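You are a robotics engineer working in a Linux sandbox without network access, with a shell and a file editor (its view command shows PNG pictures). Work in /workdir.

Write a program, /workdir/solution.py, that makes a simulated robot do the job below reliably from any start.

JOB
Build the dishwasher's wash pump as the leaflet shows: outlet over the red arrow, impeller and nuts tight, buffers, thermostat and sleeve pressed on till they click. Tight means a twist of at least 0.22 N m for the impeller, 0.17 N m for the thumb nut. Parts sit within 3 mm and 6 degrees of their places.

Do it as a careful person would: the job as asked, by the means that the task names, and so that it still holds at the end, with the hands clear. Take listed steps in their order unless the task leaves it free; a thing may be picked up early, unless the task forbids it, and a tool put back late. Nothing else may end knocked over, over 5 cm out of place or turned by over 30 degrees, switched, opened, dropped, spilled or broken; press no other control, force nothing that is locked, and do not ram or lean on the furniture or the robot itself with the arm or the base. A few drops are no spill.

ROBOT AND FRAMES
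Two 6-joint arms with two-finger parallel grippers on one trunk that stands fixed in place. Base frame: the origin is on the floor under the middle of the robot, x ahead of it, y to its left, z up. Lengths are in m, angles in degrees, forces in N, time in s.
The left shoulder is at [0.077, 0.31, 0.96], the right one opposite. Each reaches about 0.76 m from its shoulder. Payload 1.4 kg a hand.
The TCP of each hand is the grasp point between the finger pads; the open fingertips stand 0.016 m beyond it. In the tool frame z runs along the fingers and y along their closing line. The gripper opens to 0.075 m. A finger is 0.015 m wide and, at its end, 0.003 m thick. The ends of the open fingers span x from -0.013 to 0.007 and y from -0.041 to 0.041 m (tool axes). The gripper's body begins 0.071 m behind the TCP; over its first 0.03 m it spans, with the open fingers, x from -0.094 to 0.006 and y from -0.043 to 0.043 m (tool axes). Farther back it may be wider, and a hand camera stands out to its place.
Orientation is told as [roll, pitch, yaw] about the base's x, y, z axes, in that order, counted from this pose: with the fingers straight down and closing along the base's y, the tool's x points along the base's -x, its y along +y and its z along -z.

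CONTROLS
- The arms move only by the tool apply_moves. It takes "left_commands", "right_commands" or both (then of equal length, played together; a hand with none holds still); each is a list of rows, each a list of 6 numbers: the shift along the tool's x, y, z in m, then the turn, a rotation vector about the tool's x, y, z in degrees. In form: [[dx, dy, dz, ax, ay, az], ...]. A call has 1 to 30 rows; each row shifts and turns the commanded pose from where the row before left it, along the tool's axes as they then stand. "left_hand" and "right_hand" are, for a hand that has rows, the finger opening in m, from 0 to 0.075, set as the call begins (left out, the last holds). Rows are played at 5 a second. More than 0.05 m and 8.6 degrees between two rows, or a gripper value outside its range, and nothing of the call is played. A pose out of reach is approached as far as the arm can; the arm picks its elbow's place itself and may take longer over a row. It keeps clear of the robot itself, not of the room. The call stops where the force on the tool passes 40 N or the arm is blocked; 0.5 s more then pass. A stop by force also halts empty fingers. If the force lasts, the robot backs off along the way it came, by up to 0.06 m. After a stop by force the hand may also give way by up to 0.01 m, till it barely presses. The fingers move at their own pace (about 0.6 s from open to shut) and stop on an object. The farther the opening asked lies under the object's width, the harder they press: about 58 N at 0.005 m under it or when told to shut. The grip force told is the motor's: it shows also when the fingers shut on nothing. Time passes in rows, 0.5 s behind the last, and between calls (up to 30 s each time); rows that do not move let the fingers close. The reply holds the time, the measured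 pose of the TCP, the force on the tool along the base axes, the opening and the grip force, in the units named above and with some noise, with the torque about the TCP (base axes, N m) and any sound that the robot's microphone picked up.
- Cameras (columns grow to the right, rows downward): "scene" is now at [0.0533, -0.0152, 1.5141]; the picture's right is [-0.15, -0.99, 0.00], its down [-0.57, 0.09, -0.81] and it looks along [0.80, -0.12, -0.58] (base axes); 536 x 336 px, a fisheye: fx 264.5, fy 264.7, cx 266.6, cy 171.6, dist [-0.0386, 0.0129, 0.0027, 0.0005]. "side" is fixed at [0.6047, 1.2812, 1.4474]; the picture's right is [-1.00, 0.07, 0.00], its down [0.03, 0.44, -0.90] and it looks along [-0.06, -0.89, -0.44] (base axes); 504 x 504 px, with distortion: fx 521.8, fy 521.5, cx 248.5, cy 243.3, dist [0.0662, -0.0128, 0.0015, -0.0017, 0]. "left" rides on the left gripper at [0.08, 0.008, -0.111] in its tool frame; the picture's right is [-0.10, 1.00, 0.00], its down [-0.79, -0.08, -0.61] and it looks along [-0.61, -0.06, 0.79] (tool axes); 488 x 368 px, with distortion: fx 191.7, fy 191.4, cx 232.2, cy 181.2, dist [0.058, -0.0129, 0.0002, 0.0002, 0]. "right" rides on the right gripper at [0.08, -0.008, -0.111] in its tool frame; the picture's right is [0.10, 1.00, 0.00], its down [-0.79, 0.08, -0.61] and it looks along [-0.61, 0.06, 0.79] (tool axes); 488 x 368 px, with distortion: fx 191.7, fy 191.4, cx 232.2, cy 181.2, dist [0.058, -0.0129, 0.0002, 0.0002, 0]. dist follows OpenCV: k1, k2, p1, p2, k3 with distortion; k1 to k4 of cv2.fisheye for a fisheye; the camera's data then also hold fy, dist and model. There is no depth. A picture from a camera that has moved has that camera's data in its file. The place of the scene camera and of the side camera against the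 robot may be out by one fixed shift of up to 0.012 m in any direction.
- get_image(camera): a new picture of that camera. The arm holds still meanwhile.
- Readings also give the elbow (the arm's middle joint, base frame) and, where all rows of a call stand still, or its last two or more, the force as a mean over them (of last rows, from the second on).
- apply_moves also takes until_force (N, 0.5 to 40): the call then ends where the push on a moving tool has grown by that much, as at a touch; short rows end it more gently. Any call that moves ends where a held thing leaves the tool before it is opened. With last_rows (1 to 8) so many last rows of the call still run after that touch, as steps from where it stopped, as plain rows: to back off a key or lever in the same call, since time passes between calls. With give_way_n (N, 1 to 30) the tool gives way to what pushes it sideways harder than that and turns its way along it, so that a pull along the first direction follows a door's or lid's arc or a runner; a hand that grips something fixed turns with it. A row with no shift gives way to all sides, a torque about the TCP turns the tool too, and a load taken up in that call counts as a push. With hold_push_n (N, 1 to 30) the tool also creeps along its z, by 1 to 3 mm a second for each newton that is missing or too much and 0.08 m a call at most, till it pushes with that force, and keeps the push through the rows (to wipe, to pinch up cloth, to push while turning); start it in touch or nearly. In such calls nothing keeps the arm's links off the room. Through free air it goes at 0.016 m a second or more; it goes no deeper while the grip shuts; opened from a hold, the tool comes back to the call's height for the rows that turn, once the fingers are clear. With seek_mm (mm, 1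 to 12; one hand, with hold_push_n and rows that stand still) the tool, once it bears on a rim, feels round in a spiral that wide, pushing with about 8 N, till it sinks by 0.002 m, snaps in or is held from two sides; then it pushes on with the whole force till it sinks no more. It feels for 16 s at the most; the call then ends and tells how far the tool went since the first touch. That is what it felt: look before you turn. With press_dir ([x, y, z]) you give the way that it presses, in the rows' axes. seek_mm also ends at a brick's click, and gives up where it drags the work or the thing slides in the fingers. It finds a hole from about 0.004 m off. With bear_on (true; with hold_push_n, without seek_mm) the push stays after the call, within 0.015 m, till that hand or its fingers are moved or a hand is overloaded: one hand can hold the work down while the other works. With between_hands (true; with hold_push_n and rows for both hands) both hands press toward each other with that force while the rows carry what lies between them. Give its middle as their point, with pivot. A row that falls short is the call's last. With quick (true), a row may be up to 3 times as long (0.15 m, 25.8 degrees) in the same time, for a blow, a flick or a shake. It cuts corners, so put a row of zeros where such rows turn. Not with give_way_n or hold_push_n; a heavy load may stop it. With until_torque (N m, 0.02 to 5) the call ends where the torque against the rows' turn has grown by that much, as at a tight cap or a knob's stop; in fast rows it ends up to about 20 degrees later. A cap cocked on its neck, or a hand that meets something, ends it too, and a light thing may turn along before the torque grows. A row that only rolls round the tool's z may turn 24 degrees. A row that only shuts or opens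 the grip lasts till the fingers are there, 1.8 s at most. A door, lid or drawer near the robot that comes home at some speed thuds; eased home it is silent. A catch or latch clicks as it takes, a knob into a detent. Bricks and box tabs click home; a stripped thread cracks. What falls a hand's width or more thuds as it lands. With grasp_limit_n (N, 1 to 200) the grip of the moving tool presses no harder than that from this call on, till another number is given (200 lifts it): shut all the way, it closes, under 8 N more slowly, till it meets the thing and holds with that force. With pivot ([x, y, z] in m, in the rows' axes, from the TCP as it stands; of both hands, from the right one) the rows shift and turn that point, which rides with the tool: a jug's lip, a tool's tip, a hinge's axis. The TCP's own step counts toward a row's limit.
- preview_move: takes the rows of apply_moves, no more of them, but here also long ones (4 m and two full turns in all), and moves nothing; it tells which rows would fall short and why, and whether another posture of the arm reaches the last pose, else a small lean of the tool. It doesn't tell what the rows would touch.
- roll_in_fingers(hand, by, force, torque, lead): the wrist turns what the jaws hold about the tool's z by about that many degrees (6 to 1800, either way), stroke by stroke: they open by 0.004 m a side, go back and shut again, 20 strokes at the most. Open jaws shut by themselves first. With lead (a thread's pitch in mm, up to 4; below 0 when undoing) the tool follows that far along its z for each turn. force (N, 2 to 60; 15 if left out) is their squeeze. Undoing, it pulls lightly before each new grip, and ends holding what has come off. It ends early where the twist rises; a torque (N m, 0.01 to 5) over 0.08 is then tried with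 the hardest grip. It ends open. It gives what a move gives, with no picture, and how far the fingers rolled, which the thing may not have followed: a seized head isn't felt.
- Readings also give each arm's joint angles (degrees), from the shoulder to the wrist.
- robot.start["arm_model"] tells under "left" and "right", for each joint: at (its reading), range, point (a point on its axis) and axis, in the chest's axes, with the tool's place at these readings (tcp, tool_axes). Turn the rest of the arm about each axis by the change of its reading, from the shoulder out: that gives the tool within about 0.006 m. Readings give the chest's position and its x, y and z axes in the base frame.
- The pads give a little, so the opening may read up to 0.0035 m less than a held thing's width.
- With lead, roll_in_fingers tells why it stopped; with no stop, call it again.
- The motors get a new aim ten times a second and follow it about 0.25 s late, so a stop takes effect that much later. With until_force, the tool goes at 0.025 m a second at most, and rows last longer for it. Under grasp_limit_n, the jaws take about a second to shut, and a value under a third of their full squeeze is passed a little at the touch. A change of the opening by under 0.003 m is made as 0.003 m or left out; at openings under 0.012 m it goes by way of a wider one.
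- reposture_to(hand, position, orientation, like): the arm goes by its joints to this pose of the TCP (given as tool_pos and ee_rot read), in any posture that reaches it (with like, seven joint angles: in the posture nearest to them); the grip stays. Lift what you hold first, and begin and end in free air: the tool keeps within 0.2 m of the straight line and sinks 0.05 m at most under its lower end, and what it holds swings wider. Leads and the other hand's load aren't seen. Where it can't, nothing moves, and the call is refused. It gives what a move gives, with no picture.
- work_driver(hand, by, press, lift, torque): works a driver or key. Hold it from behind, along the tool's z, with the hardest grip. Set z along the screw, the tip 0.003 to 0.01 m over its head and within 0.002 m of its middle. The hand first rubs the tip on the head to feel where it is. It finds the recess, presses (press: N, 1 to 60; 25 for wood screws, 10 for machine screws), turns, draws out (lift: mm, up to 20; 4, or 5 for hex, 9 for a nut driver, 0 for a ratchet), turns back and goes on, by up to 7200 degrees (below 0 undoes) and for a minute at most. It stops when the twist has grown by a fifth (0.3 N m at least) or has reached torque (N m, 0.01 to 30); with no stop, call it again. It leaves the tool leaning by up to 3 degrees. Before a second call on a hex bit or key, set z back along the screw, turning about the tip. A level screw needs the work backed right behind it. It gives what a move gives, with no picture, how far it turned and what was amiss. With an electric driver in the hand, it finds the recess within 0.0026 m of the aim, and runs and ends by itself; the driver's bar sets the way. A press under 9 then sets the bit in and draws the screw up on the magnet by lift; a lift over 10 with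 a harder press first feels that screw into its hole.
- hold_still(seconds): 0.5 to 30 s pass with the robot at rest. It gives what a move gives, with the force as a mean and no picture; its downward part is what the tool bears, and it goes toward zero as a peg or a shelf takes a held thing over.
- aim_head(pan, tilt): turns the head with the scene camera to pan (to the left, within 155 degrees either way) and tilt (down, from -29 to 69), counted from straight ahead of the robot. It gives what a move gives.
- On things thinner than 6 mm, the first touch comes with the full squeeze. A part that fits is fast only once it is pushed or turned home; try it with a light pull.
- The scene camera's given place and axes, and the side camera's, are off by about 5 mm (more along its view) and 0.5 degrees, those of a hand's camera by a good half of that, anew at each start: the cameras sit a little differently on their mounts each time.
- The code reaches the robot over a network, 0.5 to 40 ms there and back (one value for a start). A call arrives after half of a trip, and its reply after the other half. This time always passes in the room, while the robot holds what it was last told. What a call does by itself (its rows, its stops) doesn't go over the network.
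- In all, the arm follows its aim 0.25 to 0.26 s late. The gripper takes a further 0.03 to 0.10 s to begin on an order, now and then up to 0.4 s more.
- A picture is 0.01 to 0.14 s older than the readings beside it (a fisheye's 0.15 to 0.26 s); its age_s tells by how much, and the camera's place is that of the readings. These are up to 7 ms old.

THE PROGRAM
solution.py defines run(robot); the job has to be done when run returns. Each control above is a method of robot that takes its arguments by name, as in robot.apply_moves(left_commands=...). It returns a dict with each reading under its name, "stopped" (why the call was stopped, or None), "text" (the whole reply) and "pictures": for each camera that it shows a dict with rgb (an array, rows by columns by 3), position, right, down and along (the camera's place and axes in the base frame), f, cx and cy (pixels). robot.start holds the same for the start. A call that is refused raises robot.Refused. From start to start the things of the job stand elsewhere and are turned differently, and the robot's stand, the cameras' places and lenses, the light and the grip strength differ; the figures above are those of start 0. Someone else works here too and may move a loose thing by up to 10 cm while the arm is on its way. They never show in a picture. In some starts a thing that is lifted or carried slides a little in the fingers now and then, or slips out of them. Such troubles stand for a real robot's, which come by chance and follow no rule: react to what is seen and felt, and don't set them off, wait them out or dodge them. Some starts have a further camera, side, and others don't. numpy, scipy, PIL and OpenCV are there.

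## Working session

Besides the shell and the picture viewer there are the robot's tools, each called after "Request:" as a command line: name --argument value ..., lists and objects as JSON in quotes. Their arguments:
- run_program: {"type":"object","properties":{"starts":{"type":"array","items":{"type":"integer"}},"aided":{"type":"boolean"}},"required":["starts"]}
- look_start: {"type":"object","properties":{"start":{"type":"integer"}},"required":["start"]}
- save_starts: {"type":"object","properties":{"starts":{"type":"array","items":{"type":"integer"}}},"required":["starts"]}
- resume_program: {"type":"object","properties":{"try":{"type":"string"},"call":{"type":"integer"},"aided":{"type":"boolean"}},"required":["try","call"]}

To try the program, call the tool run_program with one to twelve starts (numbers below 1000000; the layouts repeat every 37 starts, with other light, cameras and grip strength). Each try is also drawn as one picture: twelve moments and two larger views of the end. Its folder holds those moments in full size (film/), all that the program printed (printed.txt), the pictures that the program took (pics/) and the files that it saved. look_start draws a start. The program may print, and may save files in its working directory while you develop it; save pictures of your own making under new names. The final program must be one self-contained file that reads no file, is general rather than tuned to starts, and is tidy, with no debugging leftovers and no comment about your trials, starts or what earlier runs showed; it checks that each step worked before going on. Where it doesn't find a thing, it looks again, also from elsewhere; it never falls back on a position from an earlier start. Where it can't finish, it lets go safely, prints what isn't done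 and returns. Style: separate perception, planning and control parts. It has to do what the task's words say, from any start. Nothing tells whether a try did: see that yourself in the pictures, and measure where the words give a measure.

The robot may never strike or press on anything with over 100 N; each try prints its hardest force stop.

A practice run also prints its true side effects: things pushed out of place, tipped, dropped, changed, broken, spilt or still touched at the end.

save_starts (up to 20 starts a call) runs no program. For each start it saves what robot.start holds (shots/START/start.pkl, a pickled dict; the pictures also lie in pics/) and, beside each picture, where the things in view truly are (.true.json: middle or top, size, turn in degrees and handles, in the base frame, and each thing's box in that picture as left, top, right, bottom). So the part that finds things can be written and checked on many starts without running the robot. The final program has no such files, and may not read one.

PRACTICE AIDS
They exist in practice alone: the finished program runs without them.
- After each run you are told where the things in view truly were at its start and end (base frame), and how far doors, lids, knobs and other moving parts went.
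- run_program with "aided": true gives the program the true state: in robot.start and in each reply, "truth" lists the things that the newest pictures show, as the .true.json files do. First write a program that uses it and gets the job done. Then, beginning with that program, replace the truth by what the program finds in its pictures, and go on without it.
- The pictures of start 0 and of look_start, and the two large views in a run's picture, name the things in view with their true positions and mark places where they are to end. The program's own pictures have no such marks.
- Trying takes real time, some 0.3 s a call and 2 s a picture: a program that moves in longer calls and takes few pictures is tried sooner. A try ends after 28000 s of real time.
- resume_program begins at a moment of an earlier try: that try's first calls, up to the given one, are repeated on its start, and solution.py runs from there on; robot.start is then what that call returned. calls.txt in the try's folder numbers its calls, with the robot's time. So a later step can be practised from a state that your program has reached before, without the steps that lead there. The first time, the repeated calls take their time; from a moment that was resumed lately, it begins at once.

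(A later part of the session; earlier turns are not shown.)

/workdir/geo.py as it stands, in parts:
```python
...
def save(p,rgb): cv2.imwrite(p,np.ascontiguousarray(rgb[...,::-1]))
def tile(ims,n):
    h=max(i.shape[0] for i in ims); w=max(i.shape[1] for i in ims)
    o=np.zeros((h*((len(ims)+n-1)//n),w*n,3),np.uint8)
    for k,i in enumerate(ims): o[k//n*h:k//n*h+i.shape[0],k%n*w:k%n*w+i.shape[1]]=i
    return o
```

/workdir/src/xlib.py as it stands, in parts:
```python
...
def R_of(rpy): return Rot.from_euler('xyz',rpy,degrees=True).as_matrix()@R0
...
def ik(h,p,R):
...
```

View /workdir/v/a.png

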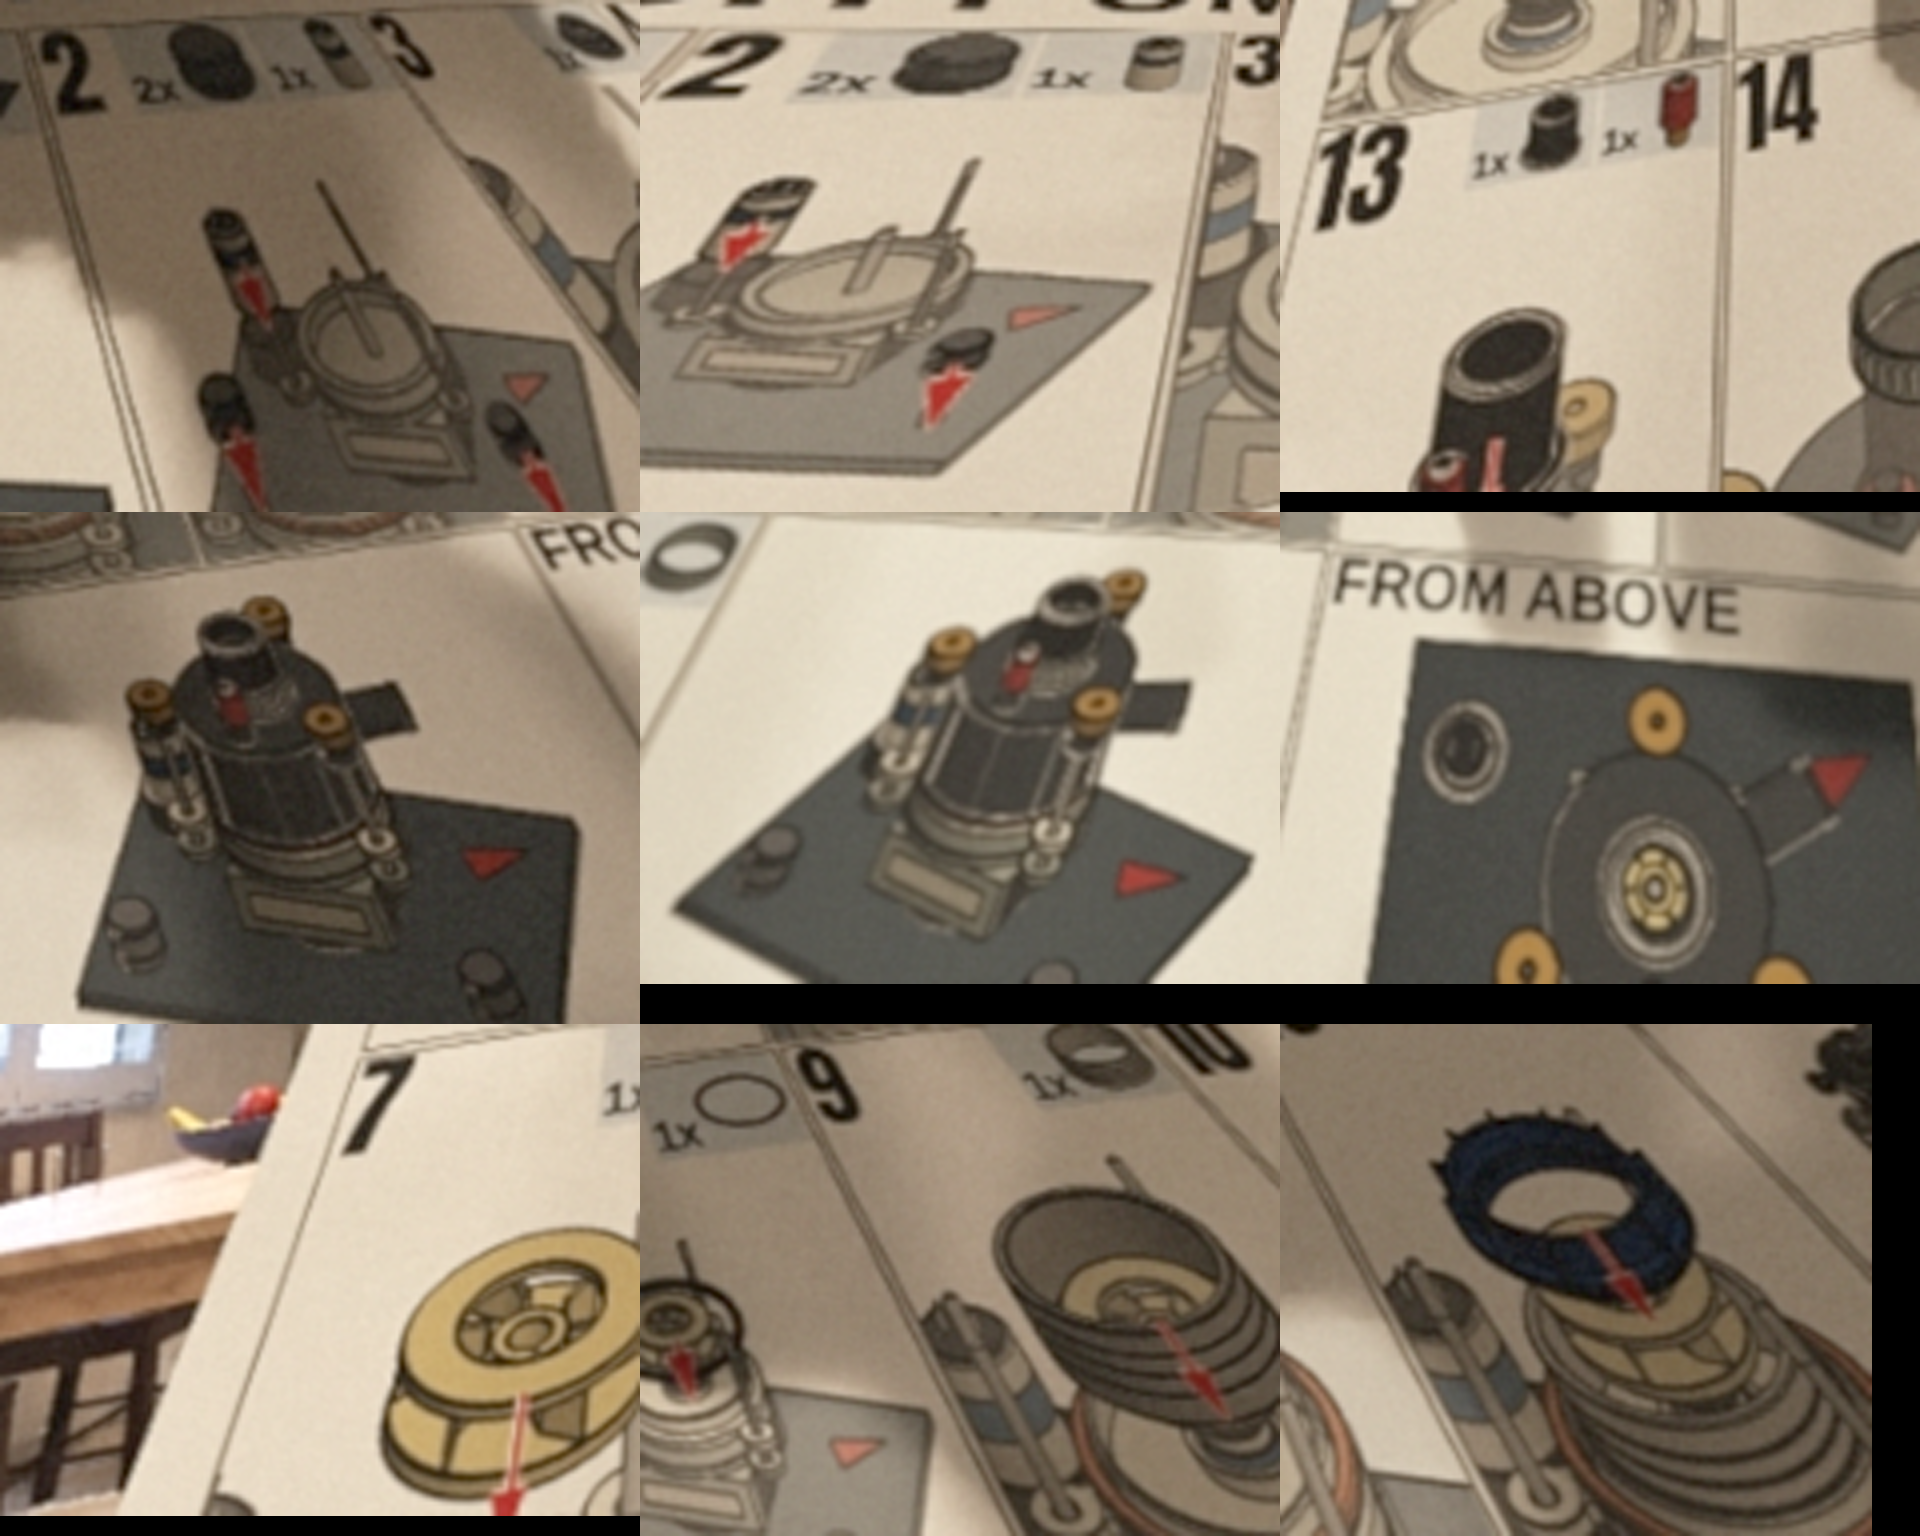

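View /workdir/v/b.png

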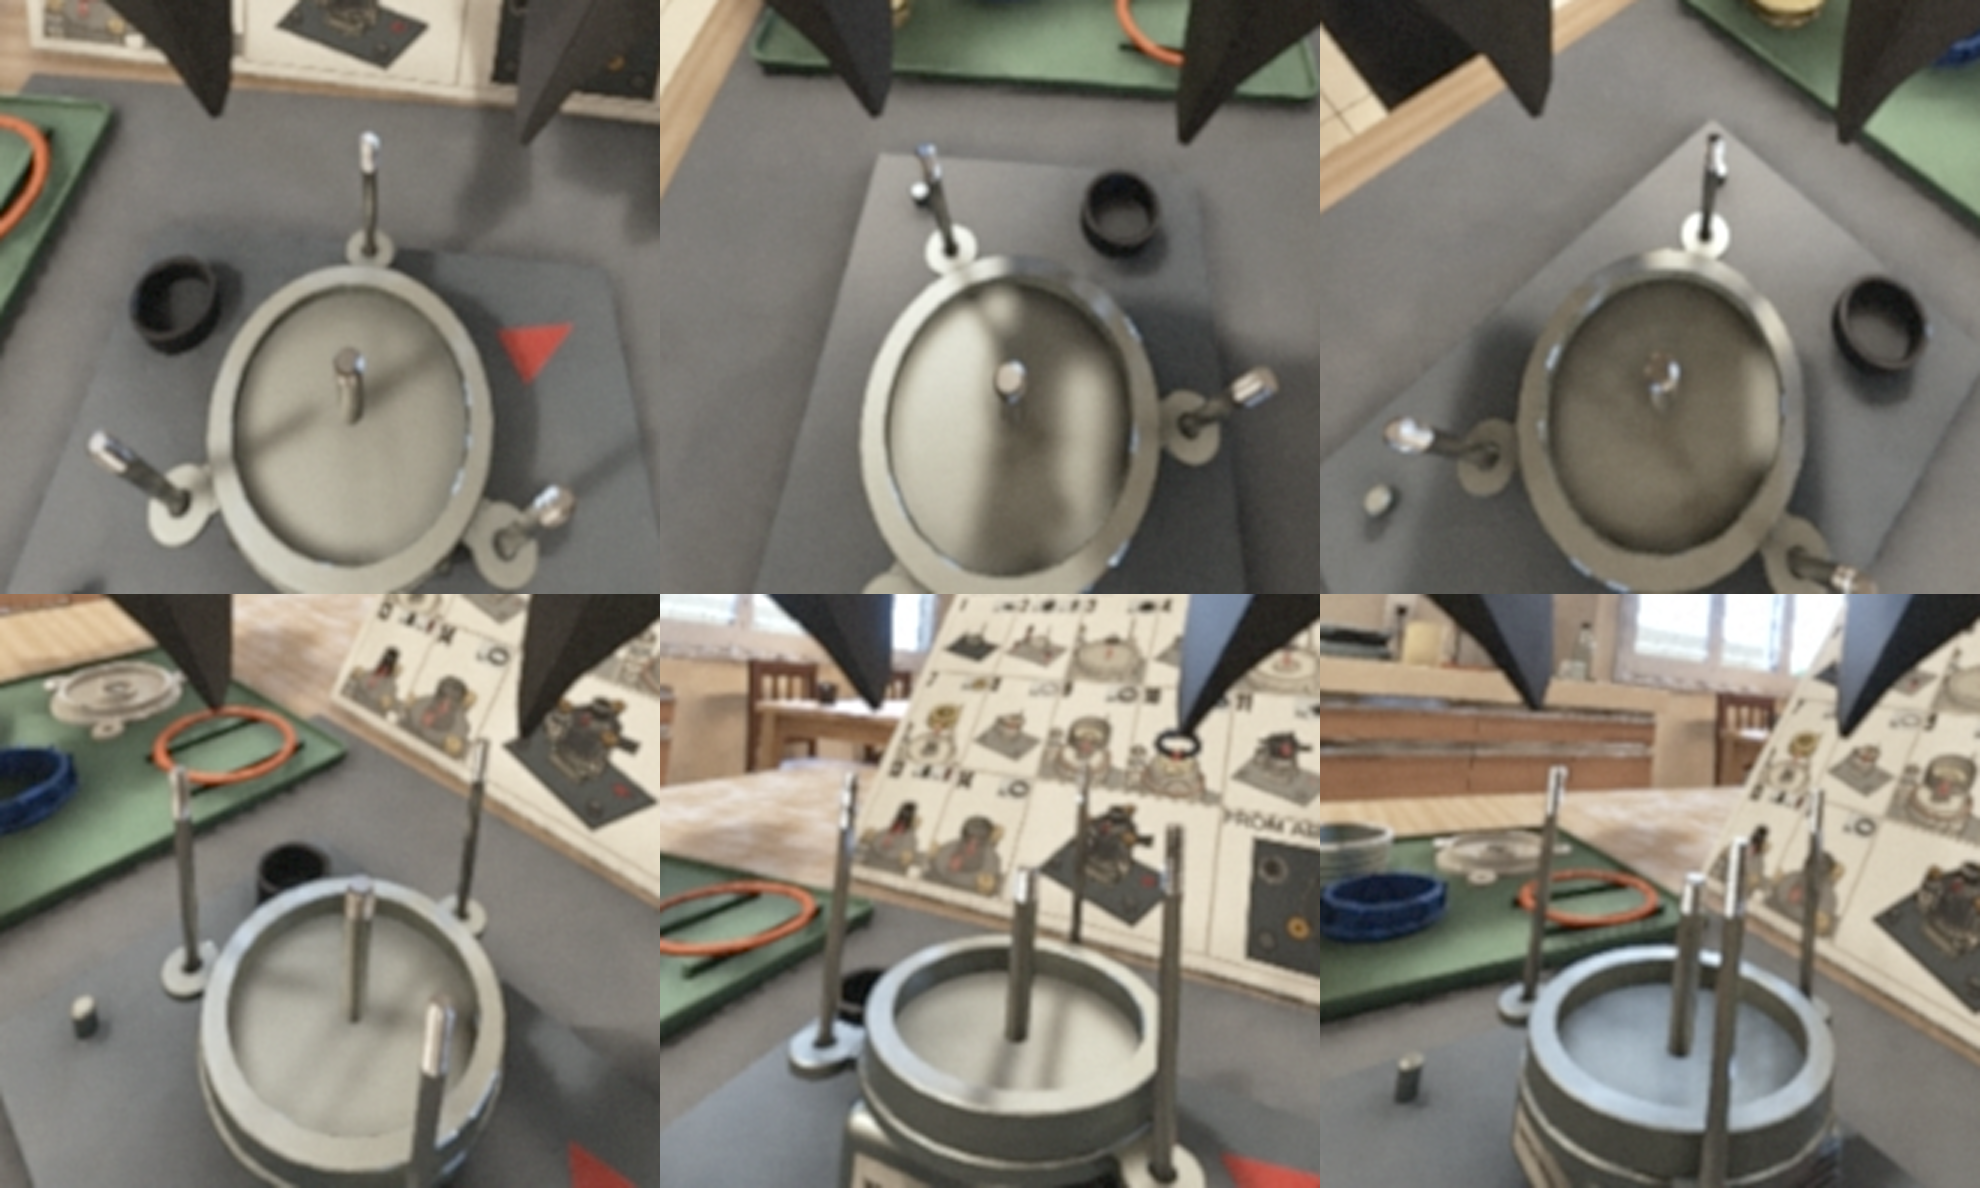

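```bash
cd /workdir; python3 -c "
from geo import *
L=pickle.load(open('runs/005_start1/log.pkl','rb'))
P=[l for l in L if 'pic' in l]
def crop(i,x0,y0,x1,y1,f=4,g=0.7):
    im=P[i]['pic']['rgb'][::-1,::-1][y0:y1,x0:x1]
    im=(255*(im/255.)**g).astype(np.uint8)
    return cv2.resize(im,None,fx=f,fy=f,interpolation=cv2.INTER_CUBIC)
ims=[crop(i,140,190,360,368,3,.55) for i in (24,25,27,30,31,33,35,36,37)]
save('v/a.png',tile(ims,3))
ims=[crop(i,160,190,380,368,3,.8) for i in (42,43,44,46,47,49,51,53,55)]
save('v/b.png',tile(ims,3))
"
```

```text
(no output)
```

View /workdir/v/a.png

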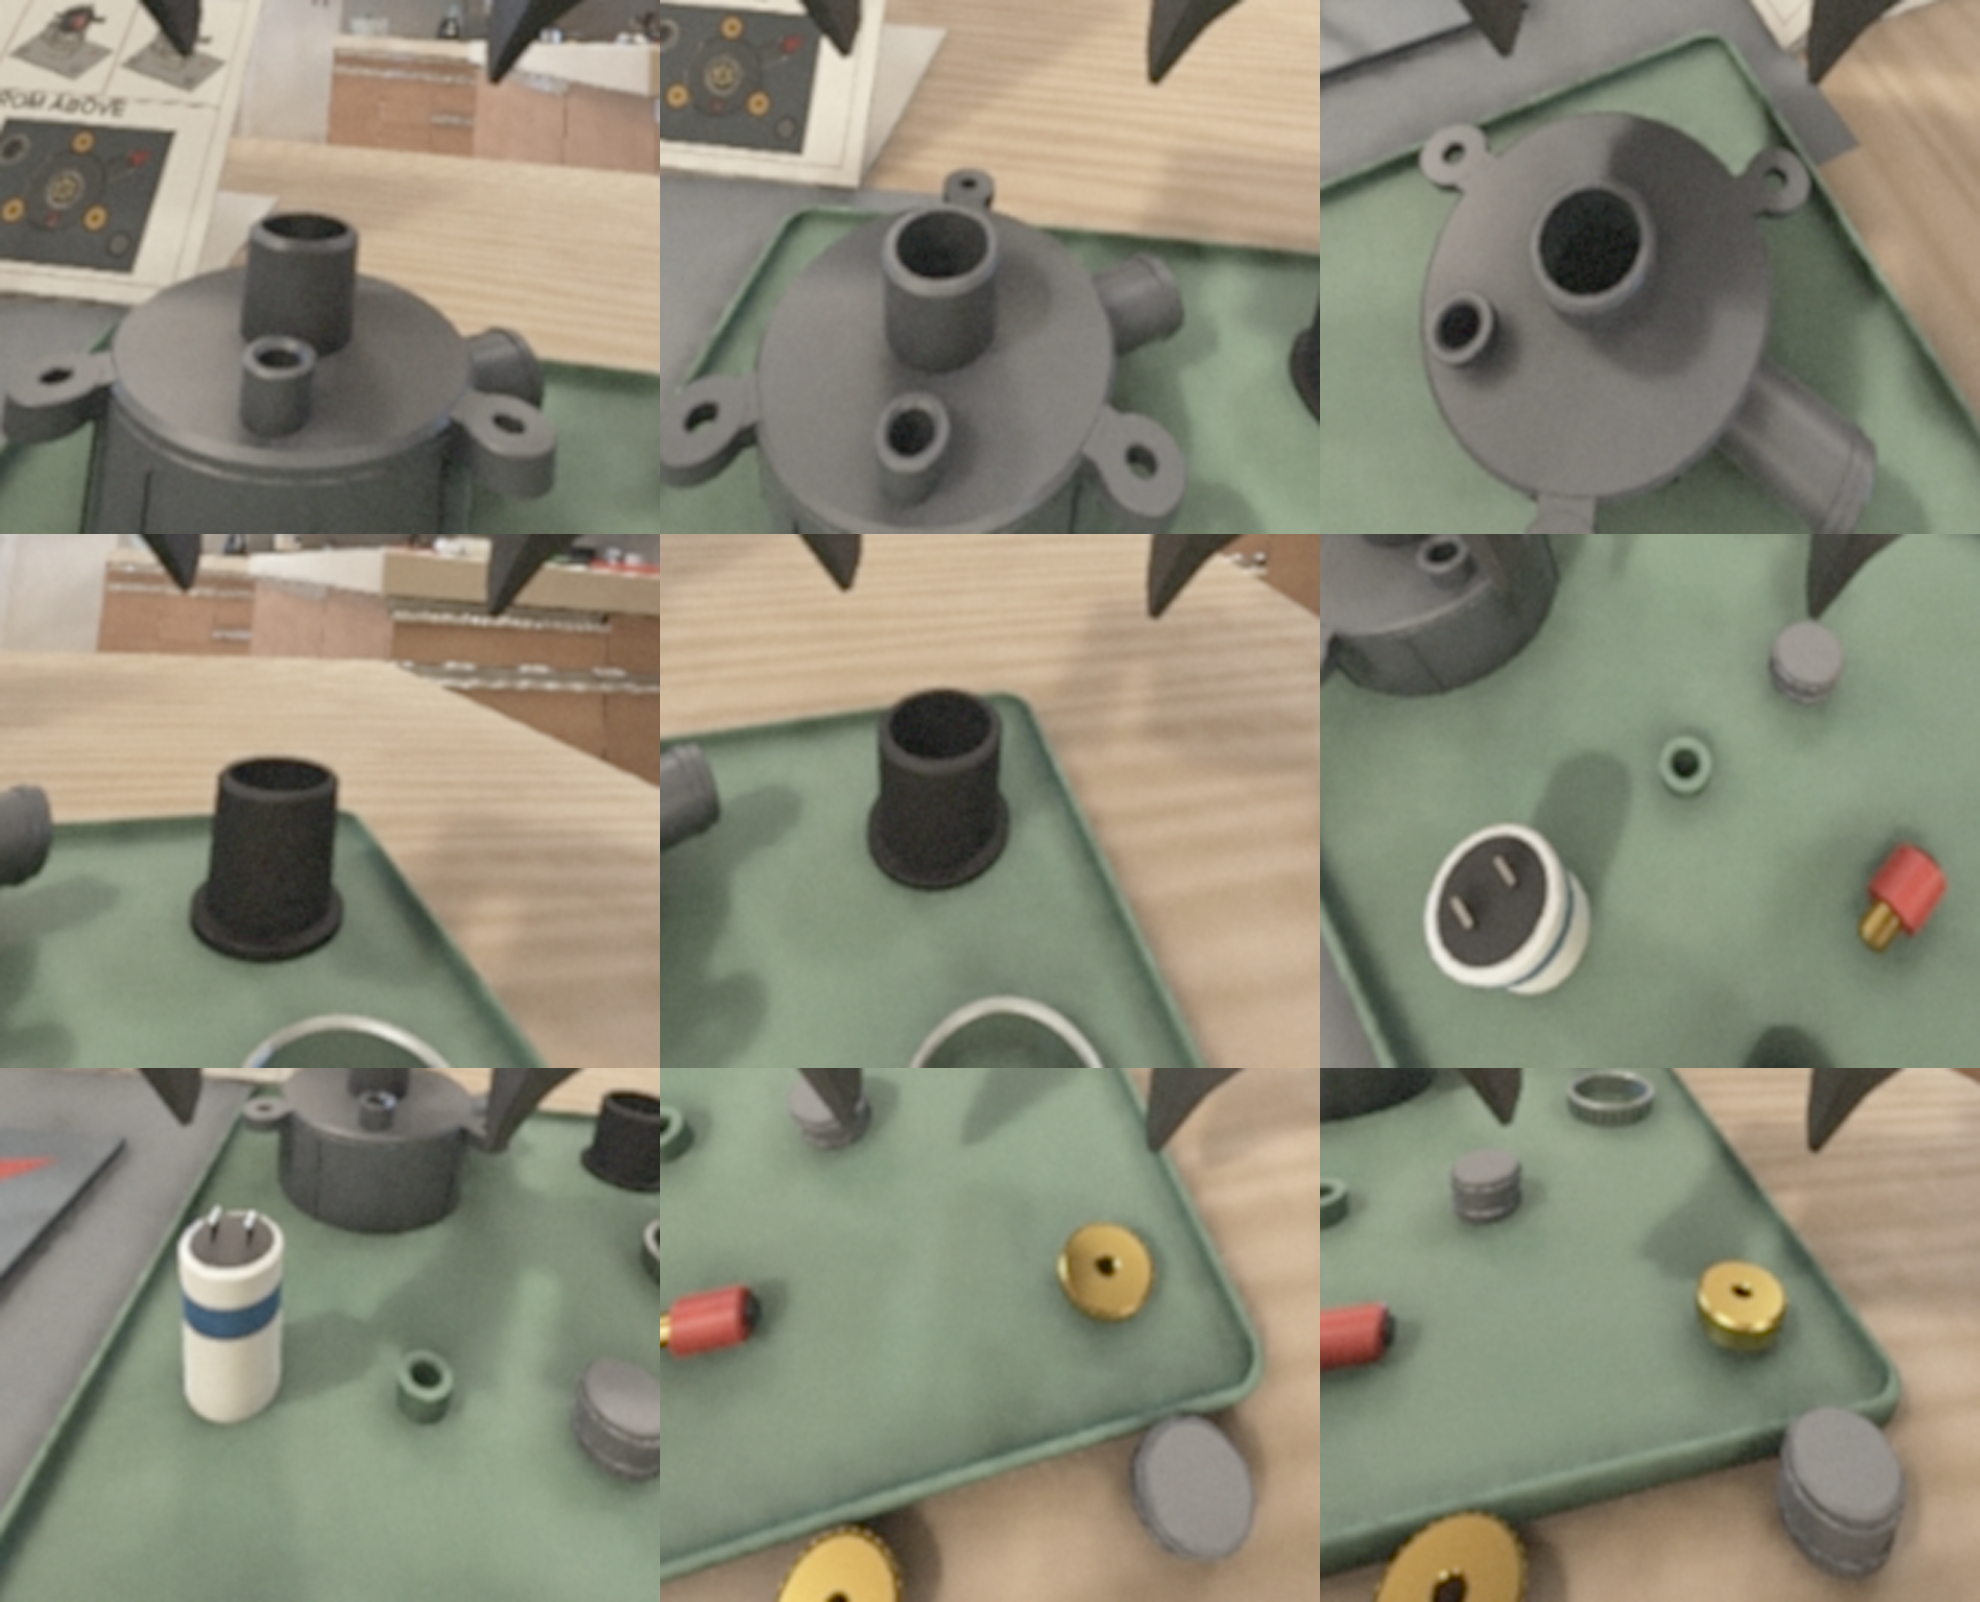

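View /workdir/v/b.png

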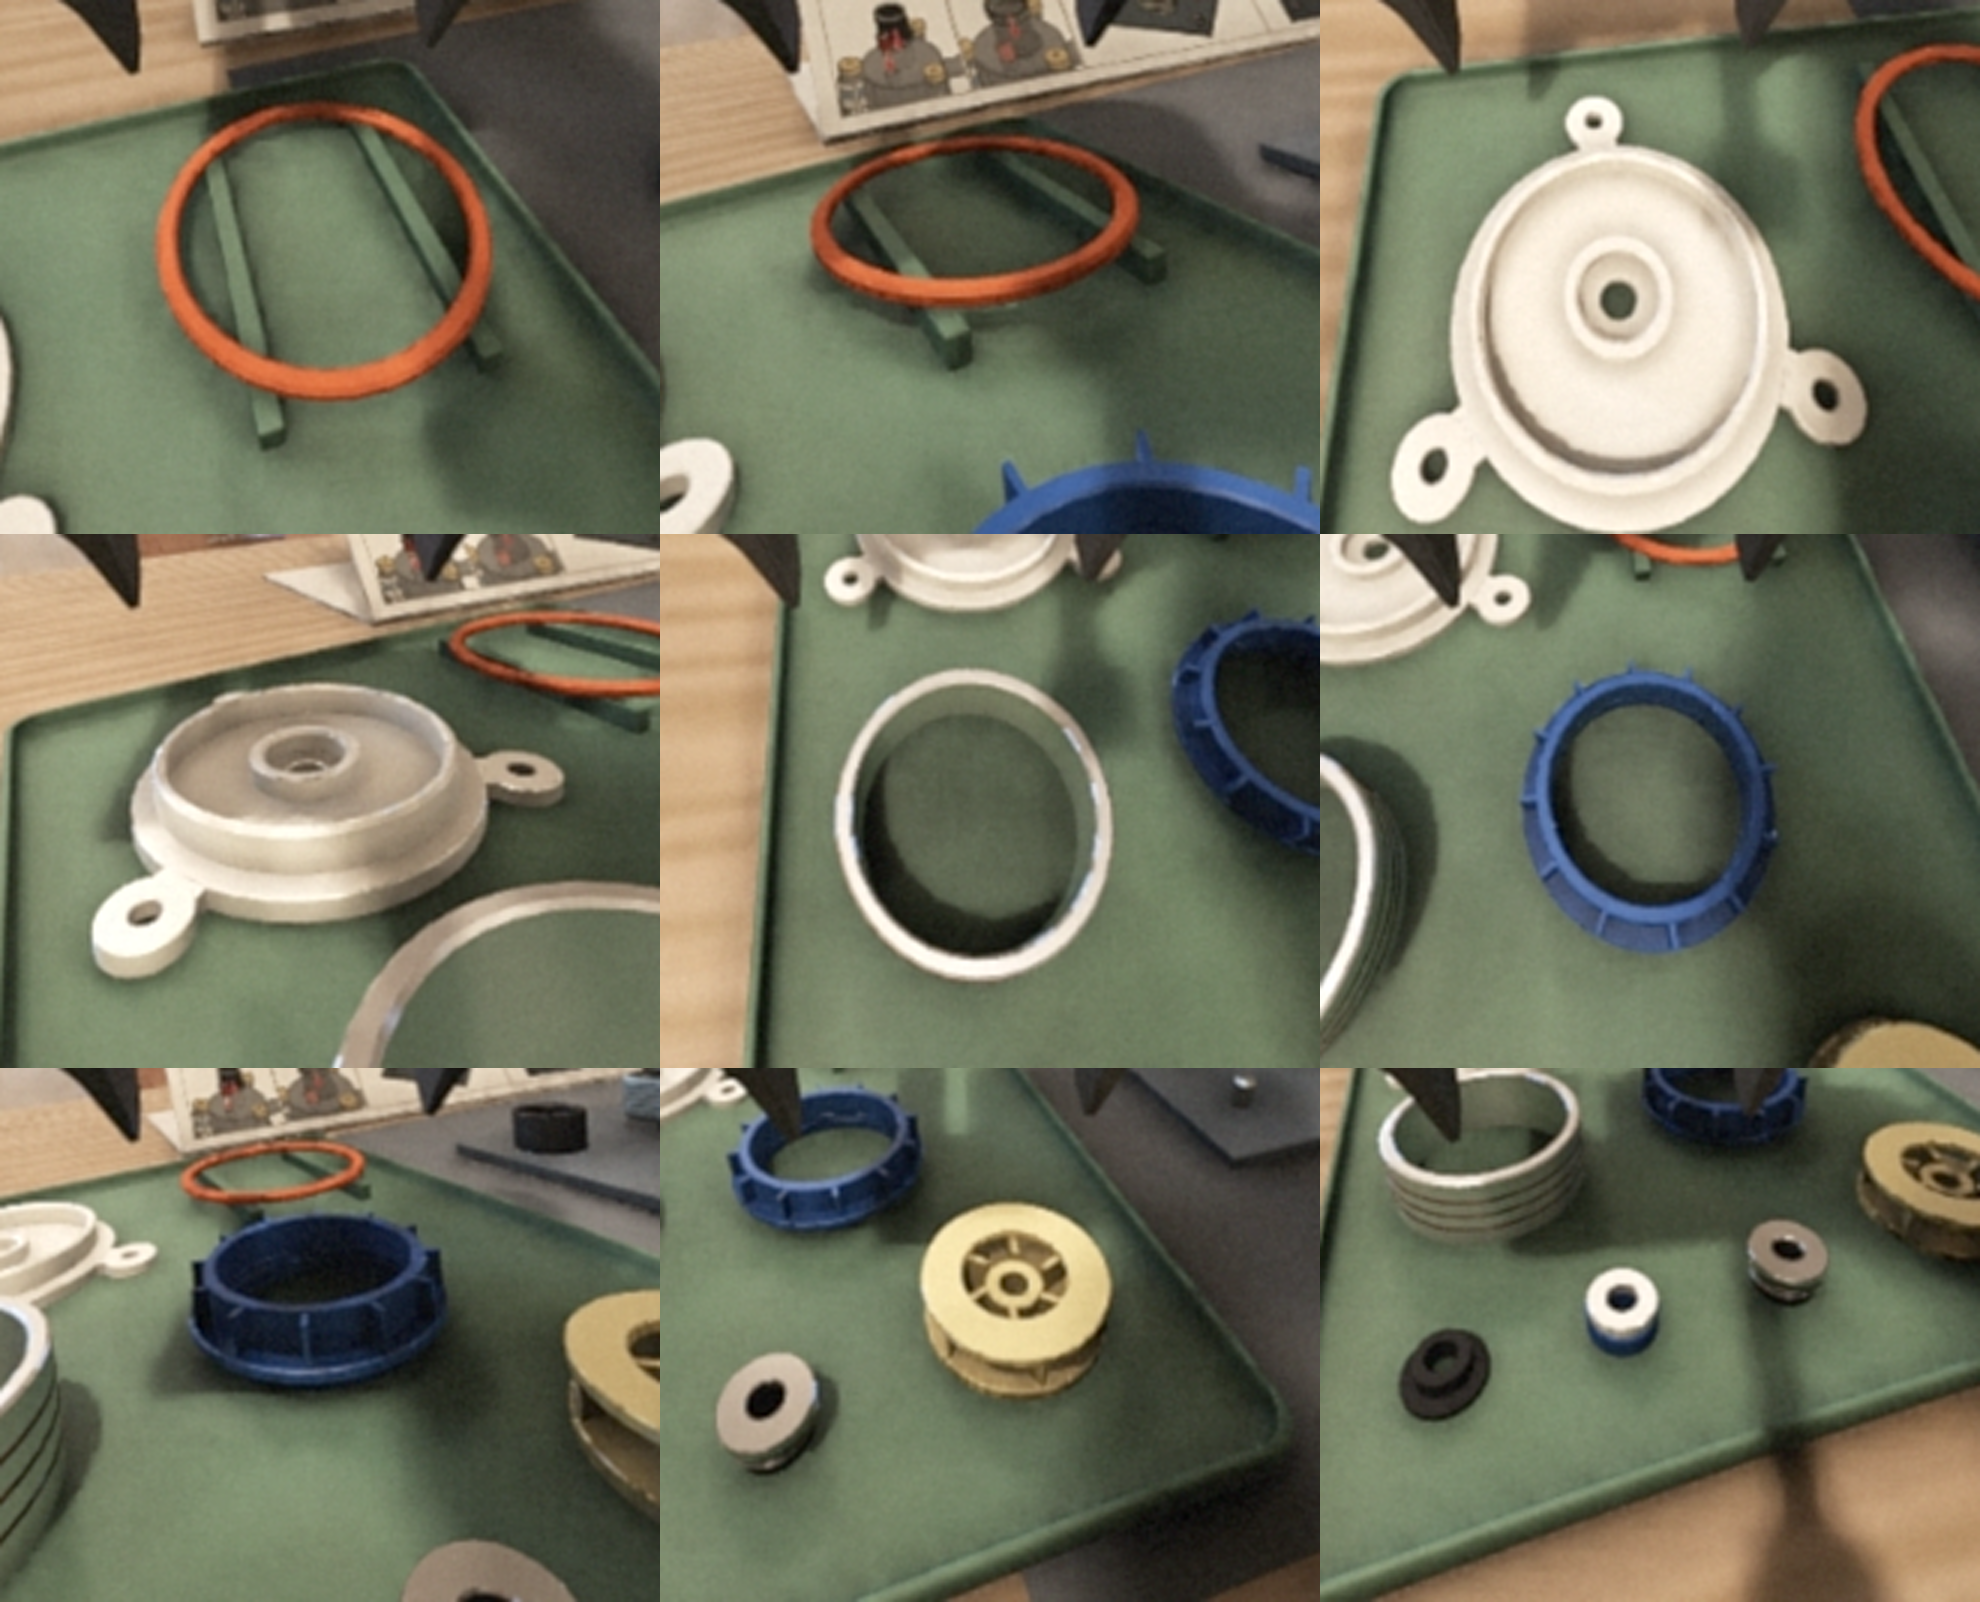

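```bash
cd /workdir; python3 -c "
exec(open('src/xlib.py').read())
L=pickle.load(open('runs/005_start1/log.pkl','rb'))
prev={}
for l in L:
    if 'pic' in l: continue
    h=l['h'];p,R=l['poses'][-1];r=l['r'];qc=ik(h,p,R)[0];pm=np.array(r[h+'_tool_pos']);qm=ik(h,pm,R_of(r[h+'_ee_rot']))[0]
    dq=np.degrees(qc-prev.get(h,qc));prev[h]=qc
    if h=='left' and l['tag'] in('step0','step2','small','imp','guide','tube','plate','via'): print(l['tag'][:5],((pm-p)*1000).round(1),np.degrees(qm-qc).round(2),dq.round(1),r[h+'_ft_force'])
" | tail -66
```

```text
via [-4.4  3.9 -1.6] [ 0.28 -0.7   0.57  1.16 -0.35  0.43] [0. 0. 0. 0. 0. 0.] [-2.6, 2.8, 0.6]
via [ 2.8 -4.7 -3.1] [-0.24  0.89 -0.5  -0.62 -0.35 -0.5 ] [  2.4 -38.6  37.7   1.5   1.5   1.5] [4.8, -2.9, 0.9]
via [-1.  -2.5  0.3] [-0.3  -0.36  0.41 -0.04 -0.    0.7 ] [ 43.8  -8.2   0.2  54.7 -20.4 -34.9] [-3.3, -1.6, -2.2]
via [0.2 1.7 1.6] [ 0.37 -0.88  1.04 -0.75 -0.48 -0.37] [-45.8  17.5 -26.6  -0.9  -0.2  15.8] [-6.7, 3.4, -3.3]
via [-2.8 -1.6  2. ] [-0.32 -0.74  0.7  -0.28 -0.18 -0.31] [ 16.   13.  -76.1 115.2  14.8  28.7] [-7.3, 3.2, -4.1]
plate [ 0.3 -2.1  4.7] [-0.26 -1.27  1.3  -0.84 -0.09 -0.44] [ 15.9  35.7 -75.8  85.1   0.5   4. ] [-1.8, -0.1, -0.8]
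plate [-0.6  0.8 -3.9] [-0.03  0.59 -0.13 -0.01  0.5   0.55] [ -0.4 -26.3  46.9 -40.5  -2.7  -9.1] [4.5, -1.0, -1.3]
plate [-0.9 -0.4 -4.3] [-0.26  0.68 -0.74  1.3   0.63  0.3 ] [  5.2 -13.9  36.5 -45.8 -13.5  -8.7] [2.8, -0.9, -0.7]
tube [-2.5  1.7  2.4] [ 0.28 -1.21  1.35 -0.65 -0.18 -0.38] [ -3.7  17.3 -41.7  72.5  15.8  16.6] [-2.4, 0.9, -1.4]
tube [-0.9  2.7 -1.5] [ 0.18  0.36 -0.2   0.38  0.67  0.44] [ -0.4 -26.4  37.3 -35.8  -2.9  -8.9] [3.8, 0.0, -1.5]
guide [-1.1  3.5  2.8] [ 0.33 -1.34  1.55 -0.88  0.2  -0.33] [-13.5  32.1 -46.3  39.    2.9  22.9] [-5.1, 2.2, 0.3]
guide [-0.7  0.4 -2.6] [ 0.24  0.78 -0.66  0.84 -0.27  0.77] [ -4.6 -25.7  39.  -37.8   4.8  -6.4] [3.9, -0.1, -0.7]
guide [ 0.4  1.3 -1.5] [-0.14  0.3  -0.72  1.34  0.95  0.76] [  0.1 -14.1  34.2 -45.5  -3.8  -9.5] [3.5, -1.1, -1.9]
imp [-0.9  4.1  1.8] [ 0.22 -1.02  1.06 -0.41  0.62 -0.32] [ -4.2  27.8 -52.1  74.2  -1.   24.7] [-4.7, 2.2, -0.1]
imp [-0.6 -0.2 -1.2] [ 0.26  0.43 -0.36  0.51 -0.44  0.78] [ -8.6 -23.6  31.  -30.4   9.9  -3.4] [2.6, -1.1, 0.1]
small [-1.6  0.7  1.7] [-0.04 -0.94  0.82 -0.35  0.28  0.24] [ 25.3  15.7 -17.8  25.2  -9.9 -13.3] [-4.2, 0.1, 0.1]
small [-0.5 -0.3  0.9] [ 0.11  0.39 -0.91  1.41 -0.07  0.83] [ -3.3 -27.6  31.1 -28.5   0.9  -6.9] [2.7, 0.9, 0.9]
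via [-0.9  2.9  1.5] [ 0.29 -0.81  0.78 -0.29 -0.08 -0.38] [-18.7  22.4 -58.5  41.4   2.8   8.3] [-3.5, 3.6, -2.0]
step0 [-0.5  1.5  1.5] [ 0.14 -0.48  0.33 -0.06 -0.05 -0.24] [ 0.2  0.4 -0.5  0.1 -0.1 -0.1] [-3.2, 2.7, -0.9]
step0 [-0.7  0.7  1.7] [ 0.07 -0.44  0.24 -0.02 -0.12 -0.17] [ 0.2  0.4 -0.5  0.1 -0.1 -0.1] [-2.6, 1.7, -1.4]
step0 [-1.2  0.6  1.4] [ 0.01 -0.52  0.42 -0.11 -0.07 -0.03] [ 0.2  0.4 -0.5  0.1 -0.1 -0.1] [-2.7, 1.4, -0.4]
step0 [-0.9  0.4  1.7] [-0.   -0.54  0.39 -0.16 -0.01  0.08] [ 0.2  0.4 -0.5  0.1 -0.1 -0.1] [-3.2, 2.0, -1.6]
step0 [-2.   0.1  2.2] [-0.12 -0.72  0.53 -0.11  0.03  0.19] [ 0.1  0.4 -0.5  0.1 -0.1 -0.1] [-2.7, 0.8, -1.1]
step0 [-2.4 -0.7  1.9] [-0.24 -0.61  0.43 -0.02  0.05  0.31] [ 0.1  0.4 -0.5  0.1 -0.  -0.1] [-4.3, 3.0, -2.1]
step0 [-0.5 -0.9  2.1] [-0.13 -0.22 -0.14  0.16  0.01  0.2 ] [-0.1 -0.4  0.5 -0.1  0.   0.1] [-1.7, 1.2, -0.8]
step0 [ 1.3 -1.   2.1] [-0.01  0.14 -0.63  0.29 -0.03  0.09] [-0.1 -0.4  0.5 -0.1  0.1  0.1] [0.6, -0.5, 0.3]
step0 [ 0.3 -0.9 -0.5] [-0.11  0.46 -0.56  0.41  0.05  0.03] [-0.2 -0.4  0.5 -0.1  0.1  0.1] [3.0, -2.0, 1.2]
step0 [ 0.7  0.5 -2.3] [ 0.14  0.77 -0.62  0.55 -0.1  -0.18] [-0.2 -0.4  0.5 -0.1  0.1  0.1] [2.7, -1.0, 1.4]
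step0 [ 0.8  0.9 -2.9] [ 0.17  0.95 -0.76  0.7  -0.08 -0.3 ] [-0.2 -0.4  0.5 -0.1  0.1  0.1] [3.2, -1.3, 0.3]
step0 [ 0.6  1.7 -3.3] [ 0.27  0.92 -0.63  0.7  -0.13 -0.38] [-0.2 -0.4  0.5 -0.1  0.1  0.1] [3.2, -0.6, 0.4]
step0 [ 0.4  1.7 -2.9] [ 0.3   0.85 -0.62  0.74 -0.24 -0.41] [-0.2 -0.4  0.5 -0.1  0.1  0.1] [5.2, -2.8, 1.5]
step0 [ 0.2  0.9 -2.3] [ 0.18  0.89 -0.81  0.9  -0.21 -0.3 ] [-0.2 -0.4  0.5 -0.1  0.1  0.1] [4.4, -2.7, 0.7]
step0 [-0.2  1.6 -3.2] [ 0.25  0.84 -0.54  0.78 -0.25 -0.36] [-0.2 -0.4  0.5 -0.1  0.1  0.1] [2.9, -1.4, 0.6]
step0 [-0.1  1.3 -2.8] [ 0.26  0.78 -0.53  0.7  -0.37 -0.47] [-0.2 -0.4  0.5 -0.1  0.1  0.2] [3.7, -2.1, 1.7]
step0 [ 0.5  1.  -2.4] [ 0.27  0.91 -0.79  0.83 -0.37 -0.48] [-0.2 -0.4  0.5 -0.1  0.1  0.2] [5.6, -1.8, 1.3]
step0 [ 0.   0.8 -2.6] [ 0.25  0.83 -0.63  0.73 -0.47 -0.46] [-0.2 -0.4  0.5 -0.1  0.1  0.2] [3.3, -1.4, 1.6]
step0 [-1.9  0.9 -2.7] [ 0.11  0.46 -0.13  0.61 -0.42 -0.33] [ 0.2  0.4 -0.5  0.1 -0.1 -0.2] [0.7, -0.1, 1.2]
step0 [-3.5  1.5 -2.8] [ 0.07  0.19  0.23  0.62 -0.42 -0.28] [ 0.2  0.4 -0.5  0.1 -0.1 -0.2] [-2.9, 1.5, -1.5]
step0 [-4.5  0.9 -1.3] [-0.12 -0.23  0.47  0.52 -0.27 -0.03] [ 0.2  0.4 -0.5  0.1 -0.1 -0.2] [-2.1, 0.9, -1.3]
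step0 [-3.6  0.3  1.2] [-0.14 -0.59  0.48  0.28 -0.22  0.05] [ 0.2  0.4 -0.5  0.1 -0.1 -0.1] [-3.1, 1.2, -2.1]
step0 [-4.2 -0.3  0.5] [-0.26 -0.53  0.54  0.26 -0.17  0.26] [ 0.2  0.4 -0.5  0.1 -0.1 -0.1] [-2.5, 2.5, -0.8]
step0 [-4.1 -1.   0.8] [-0.31 -0.64  0.65  0.05 -0.21  0.3 ] [ 0.2  0.4 -0.5  0.1 -0.1 -0.1] [-3.9, 1.5, -1.1]
step2 [-0.1 -3.2 -3.2] [-0.34  0.85 -0.49  0.14 -0.01  0.54] [ 0.  -0.  -0.4  0.4  0.   0. ] [0.3, 0.4, -1.3]
step2 [-0.8 -2.7 -5.1] [-0.32  0.78  0.03 -0.2  -0.03  0.53] [ 0.  -0.  -0.4  0.4  0.   0. ] [0.6, -0.6, -1.1]
step2 [-2.5 -1.7 -7.3] [-0.33  0.75  0.51 -0.25 -0.04  0.47] [ 0.  -0.  -0.4  0.4  0.   0. ] [-0.7, 0.2, -3.0]
step2 [-3.  -1.  -7.8] [-0.3   0.77  0.56 -0.11  0.01  0.46] [ 0.  -0.  -0.4  0.4  0.   0. ] [0.1, -0.1, -1.4]
step2 [-2.1 -1.4 -7.6] [-0.25  0.87  0.4  -0.17 -0.08  0.4 ] [ 0.  -0.  -0.4  0.4  0.   0. ] [-1.3, -0.6, -1.7]
step2 [-2.4 -0.8 -7.7] [-0.24  0.75  0.59 -0.21  0.01  0.39] [ 0.  -0.  -0.4  0.4  0.   0. ] [0.5, -0.4, -0.7]
step2 [-2.4 -1.  -5.8] [-0.27  0.76  0.14  0.23  0.02  0.42] [ 0.   0.   0.4 -0.4  0.   0. ] [2.1, 0.1, 0.6]
step2 [-2.1 -1.1 -3.8] [-0.26  0.81 -0.38  0.7   0.02  0.41] [ 0.   0.   0.4 -0.4  0.   0. ] [2.2, -1.7, 0.7]
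step2 [-1.4 -1.5 -2.5] [-0.23  0.77 -0.6   0.73 -0.05  0.37] [ 0.   0.   0.4 -0.4  0.   0. ] [2.4, -2.1, 1.3]
step2 [-0.9 -1.8 -1.4] [-0.25  0.7  -0.73  0.74 -0.01  0.37] [ 0.   0.   0.4 -0.4  0.   0. ] [3.7, -1.5, 0.6]
step2 [-1.9 -1.5 -2. ] [-0.27  0.67 -0.58  0.82 -0.04  0.4 ] [ 0.   0.   0.4 -0.4  0.   0. ] [2.5, -1.6, 2.3]
step2 [-1.4 -1.5 -0.7] [-0.24  0.65 -0.84  0.99 -0.03  0.37] [ 0.   0.   0.4 -0.4  0.   0. ] [2.8, -1.6, 0.5]
step2 [-0.8 -1.6 -0.5] [-0.22  0.59 -0.77  0.79 -0.    0.34] [ 0.   0.   0.4 -0.4  0.   0. ] [2.8, -3.6, 0.7]
step2 [-1.2 -1.5 -0.9] [-0.23  0.6  -0.71  0.82 -0.02  0.36] [ 0.   0.   0.4 -0.4  0.   0. ] [2.6, -2.0, 1.4]
step2 [-0.6 -2.  -0.1] [-0.22  0.56 -0.8   0.74 -0.08  0.34] [ 0.   0.   0.4 -0.4  0.   0. ] [3.5, -3.1, 1.8]
step2 [-1.6 -1.9 -0.3] [-0.32  0.47 -0.65  0.8   0.03  0.44] [ 0.   0.   0.4 -0.4  0.   0. ] [1.6, -0.4, 1.8]
step2 [-1.  -1.8  0.7] [-0.27  0.45 -0.85  0.91  0.03  0.38] [ 0.   0.   0.4 -0.4  0.   0. ] [0.4, -1.5, 0.8]
step2 [-1.9 -1.5 -0.2] [-0.29  0.36 -0.53  0.79  0.02  0.41] [ 0.   0.1  0.4 -0.4  0.   0. ] [-0.8, 0.5, -0.1]
step2 [-1.9 -1.4 -2. ] [-0.28  0.4  -0.17  0.39  0.02  0.4 ] [ 0.  -0.1 -0.4  0.4  0.   0. ] [1.2, -0.9, -0.8]
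step2 [-1.9 -1.4 -3.9] [-0.28  0.44  0.2  -0.03  0.02  0.4 ] [ 0.  -0.  -0.4  0.4  0.   0. ] [0.1, -0.1, -0.3]
step2 [-2.8 -0.7 -5.9] [-0.23  0.51  0.53 -0.13 -0.05  0.37] [ 0.  -0.  -0.4  0.4  0.   0. ] [-0.5, 0.3, -1.4]
step2 [-3.1 -0.3 -6.7] [-0.24  0.53  0.67 -0.17  0.03  0.39] [ 0.  -0.  -0.4  0.4  0.   0. ] [-1.4, 0.2, -1.4]
step2 [-2.8 -0.2 -7.1] [-0.2   0.57  0.7  -0.25  0.02  0.35] [ 0.  -0.  -0.4  0.4  0.   0. ] [-1.2, 0.4, -2.4]
step2 [-1.8 -1.1 -5.6] [-0.22  0.62  0.32 -0.14 -0.04  0.35] [ 0.  -0.  -0.4  0.4  0.   0. ] [-0.3, 0.1, -2.1]
```

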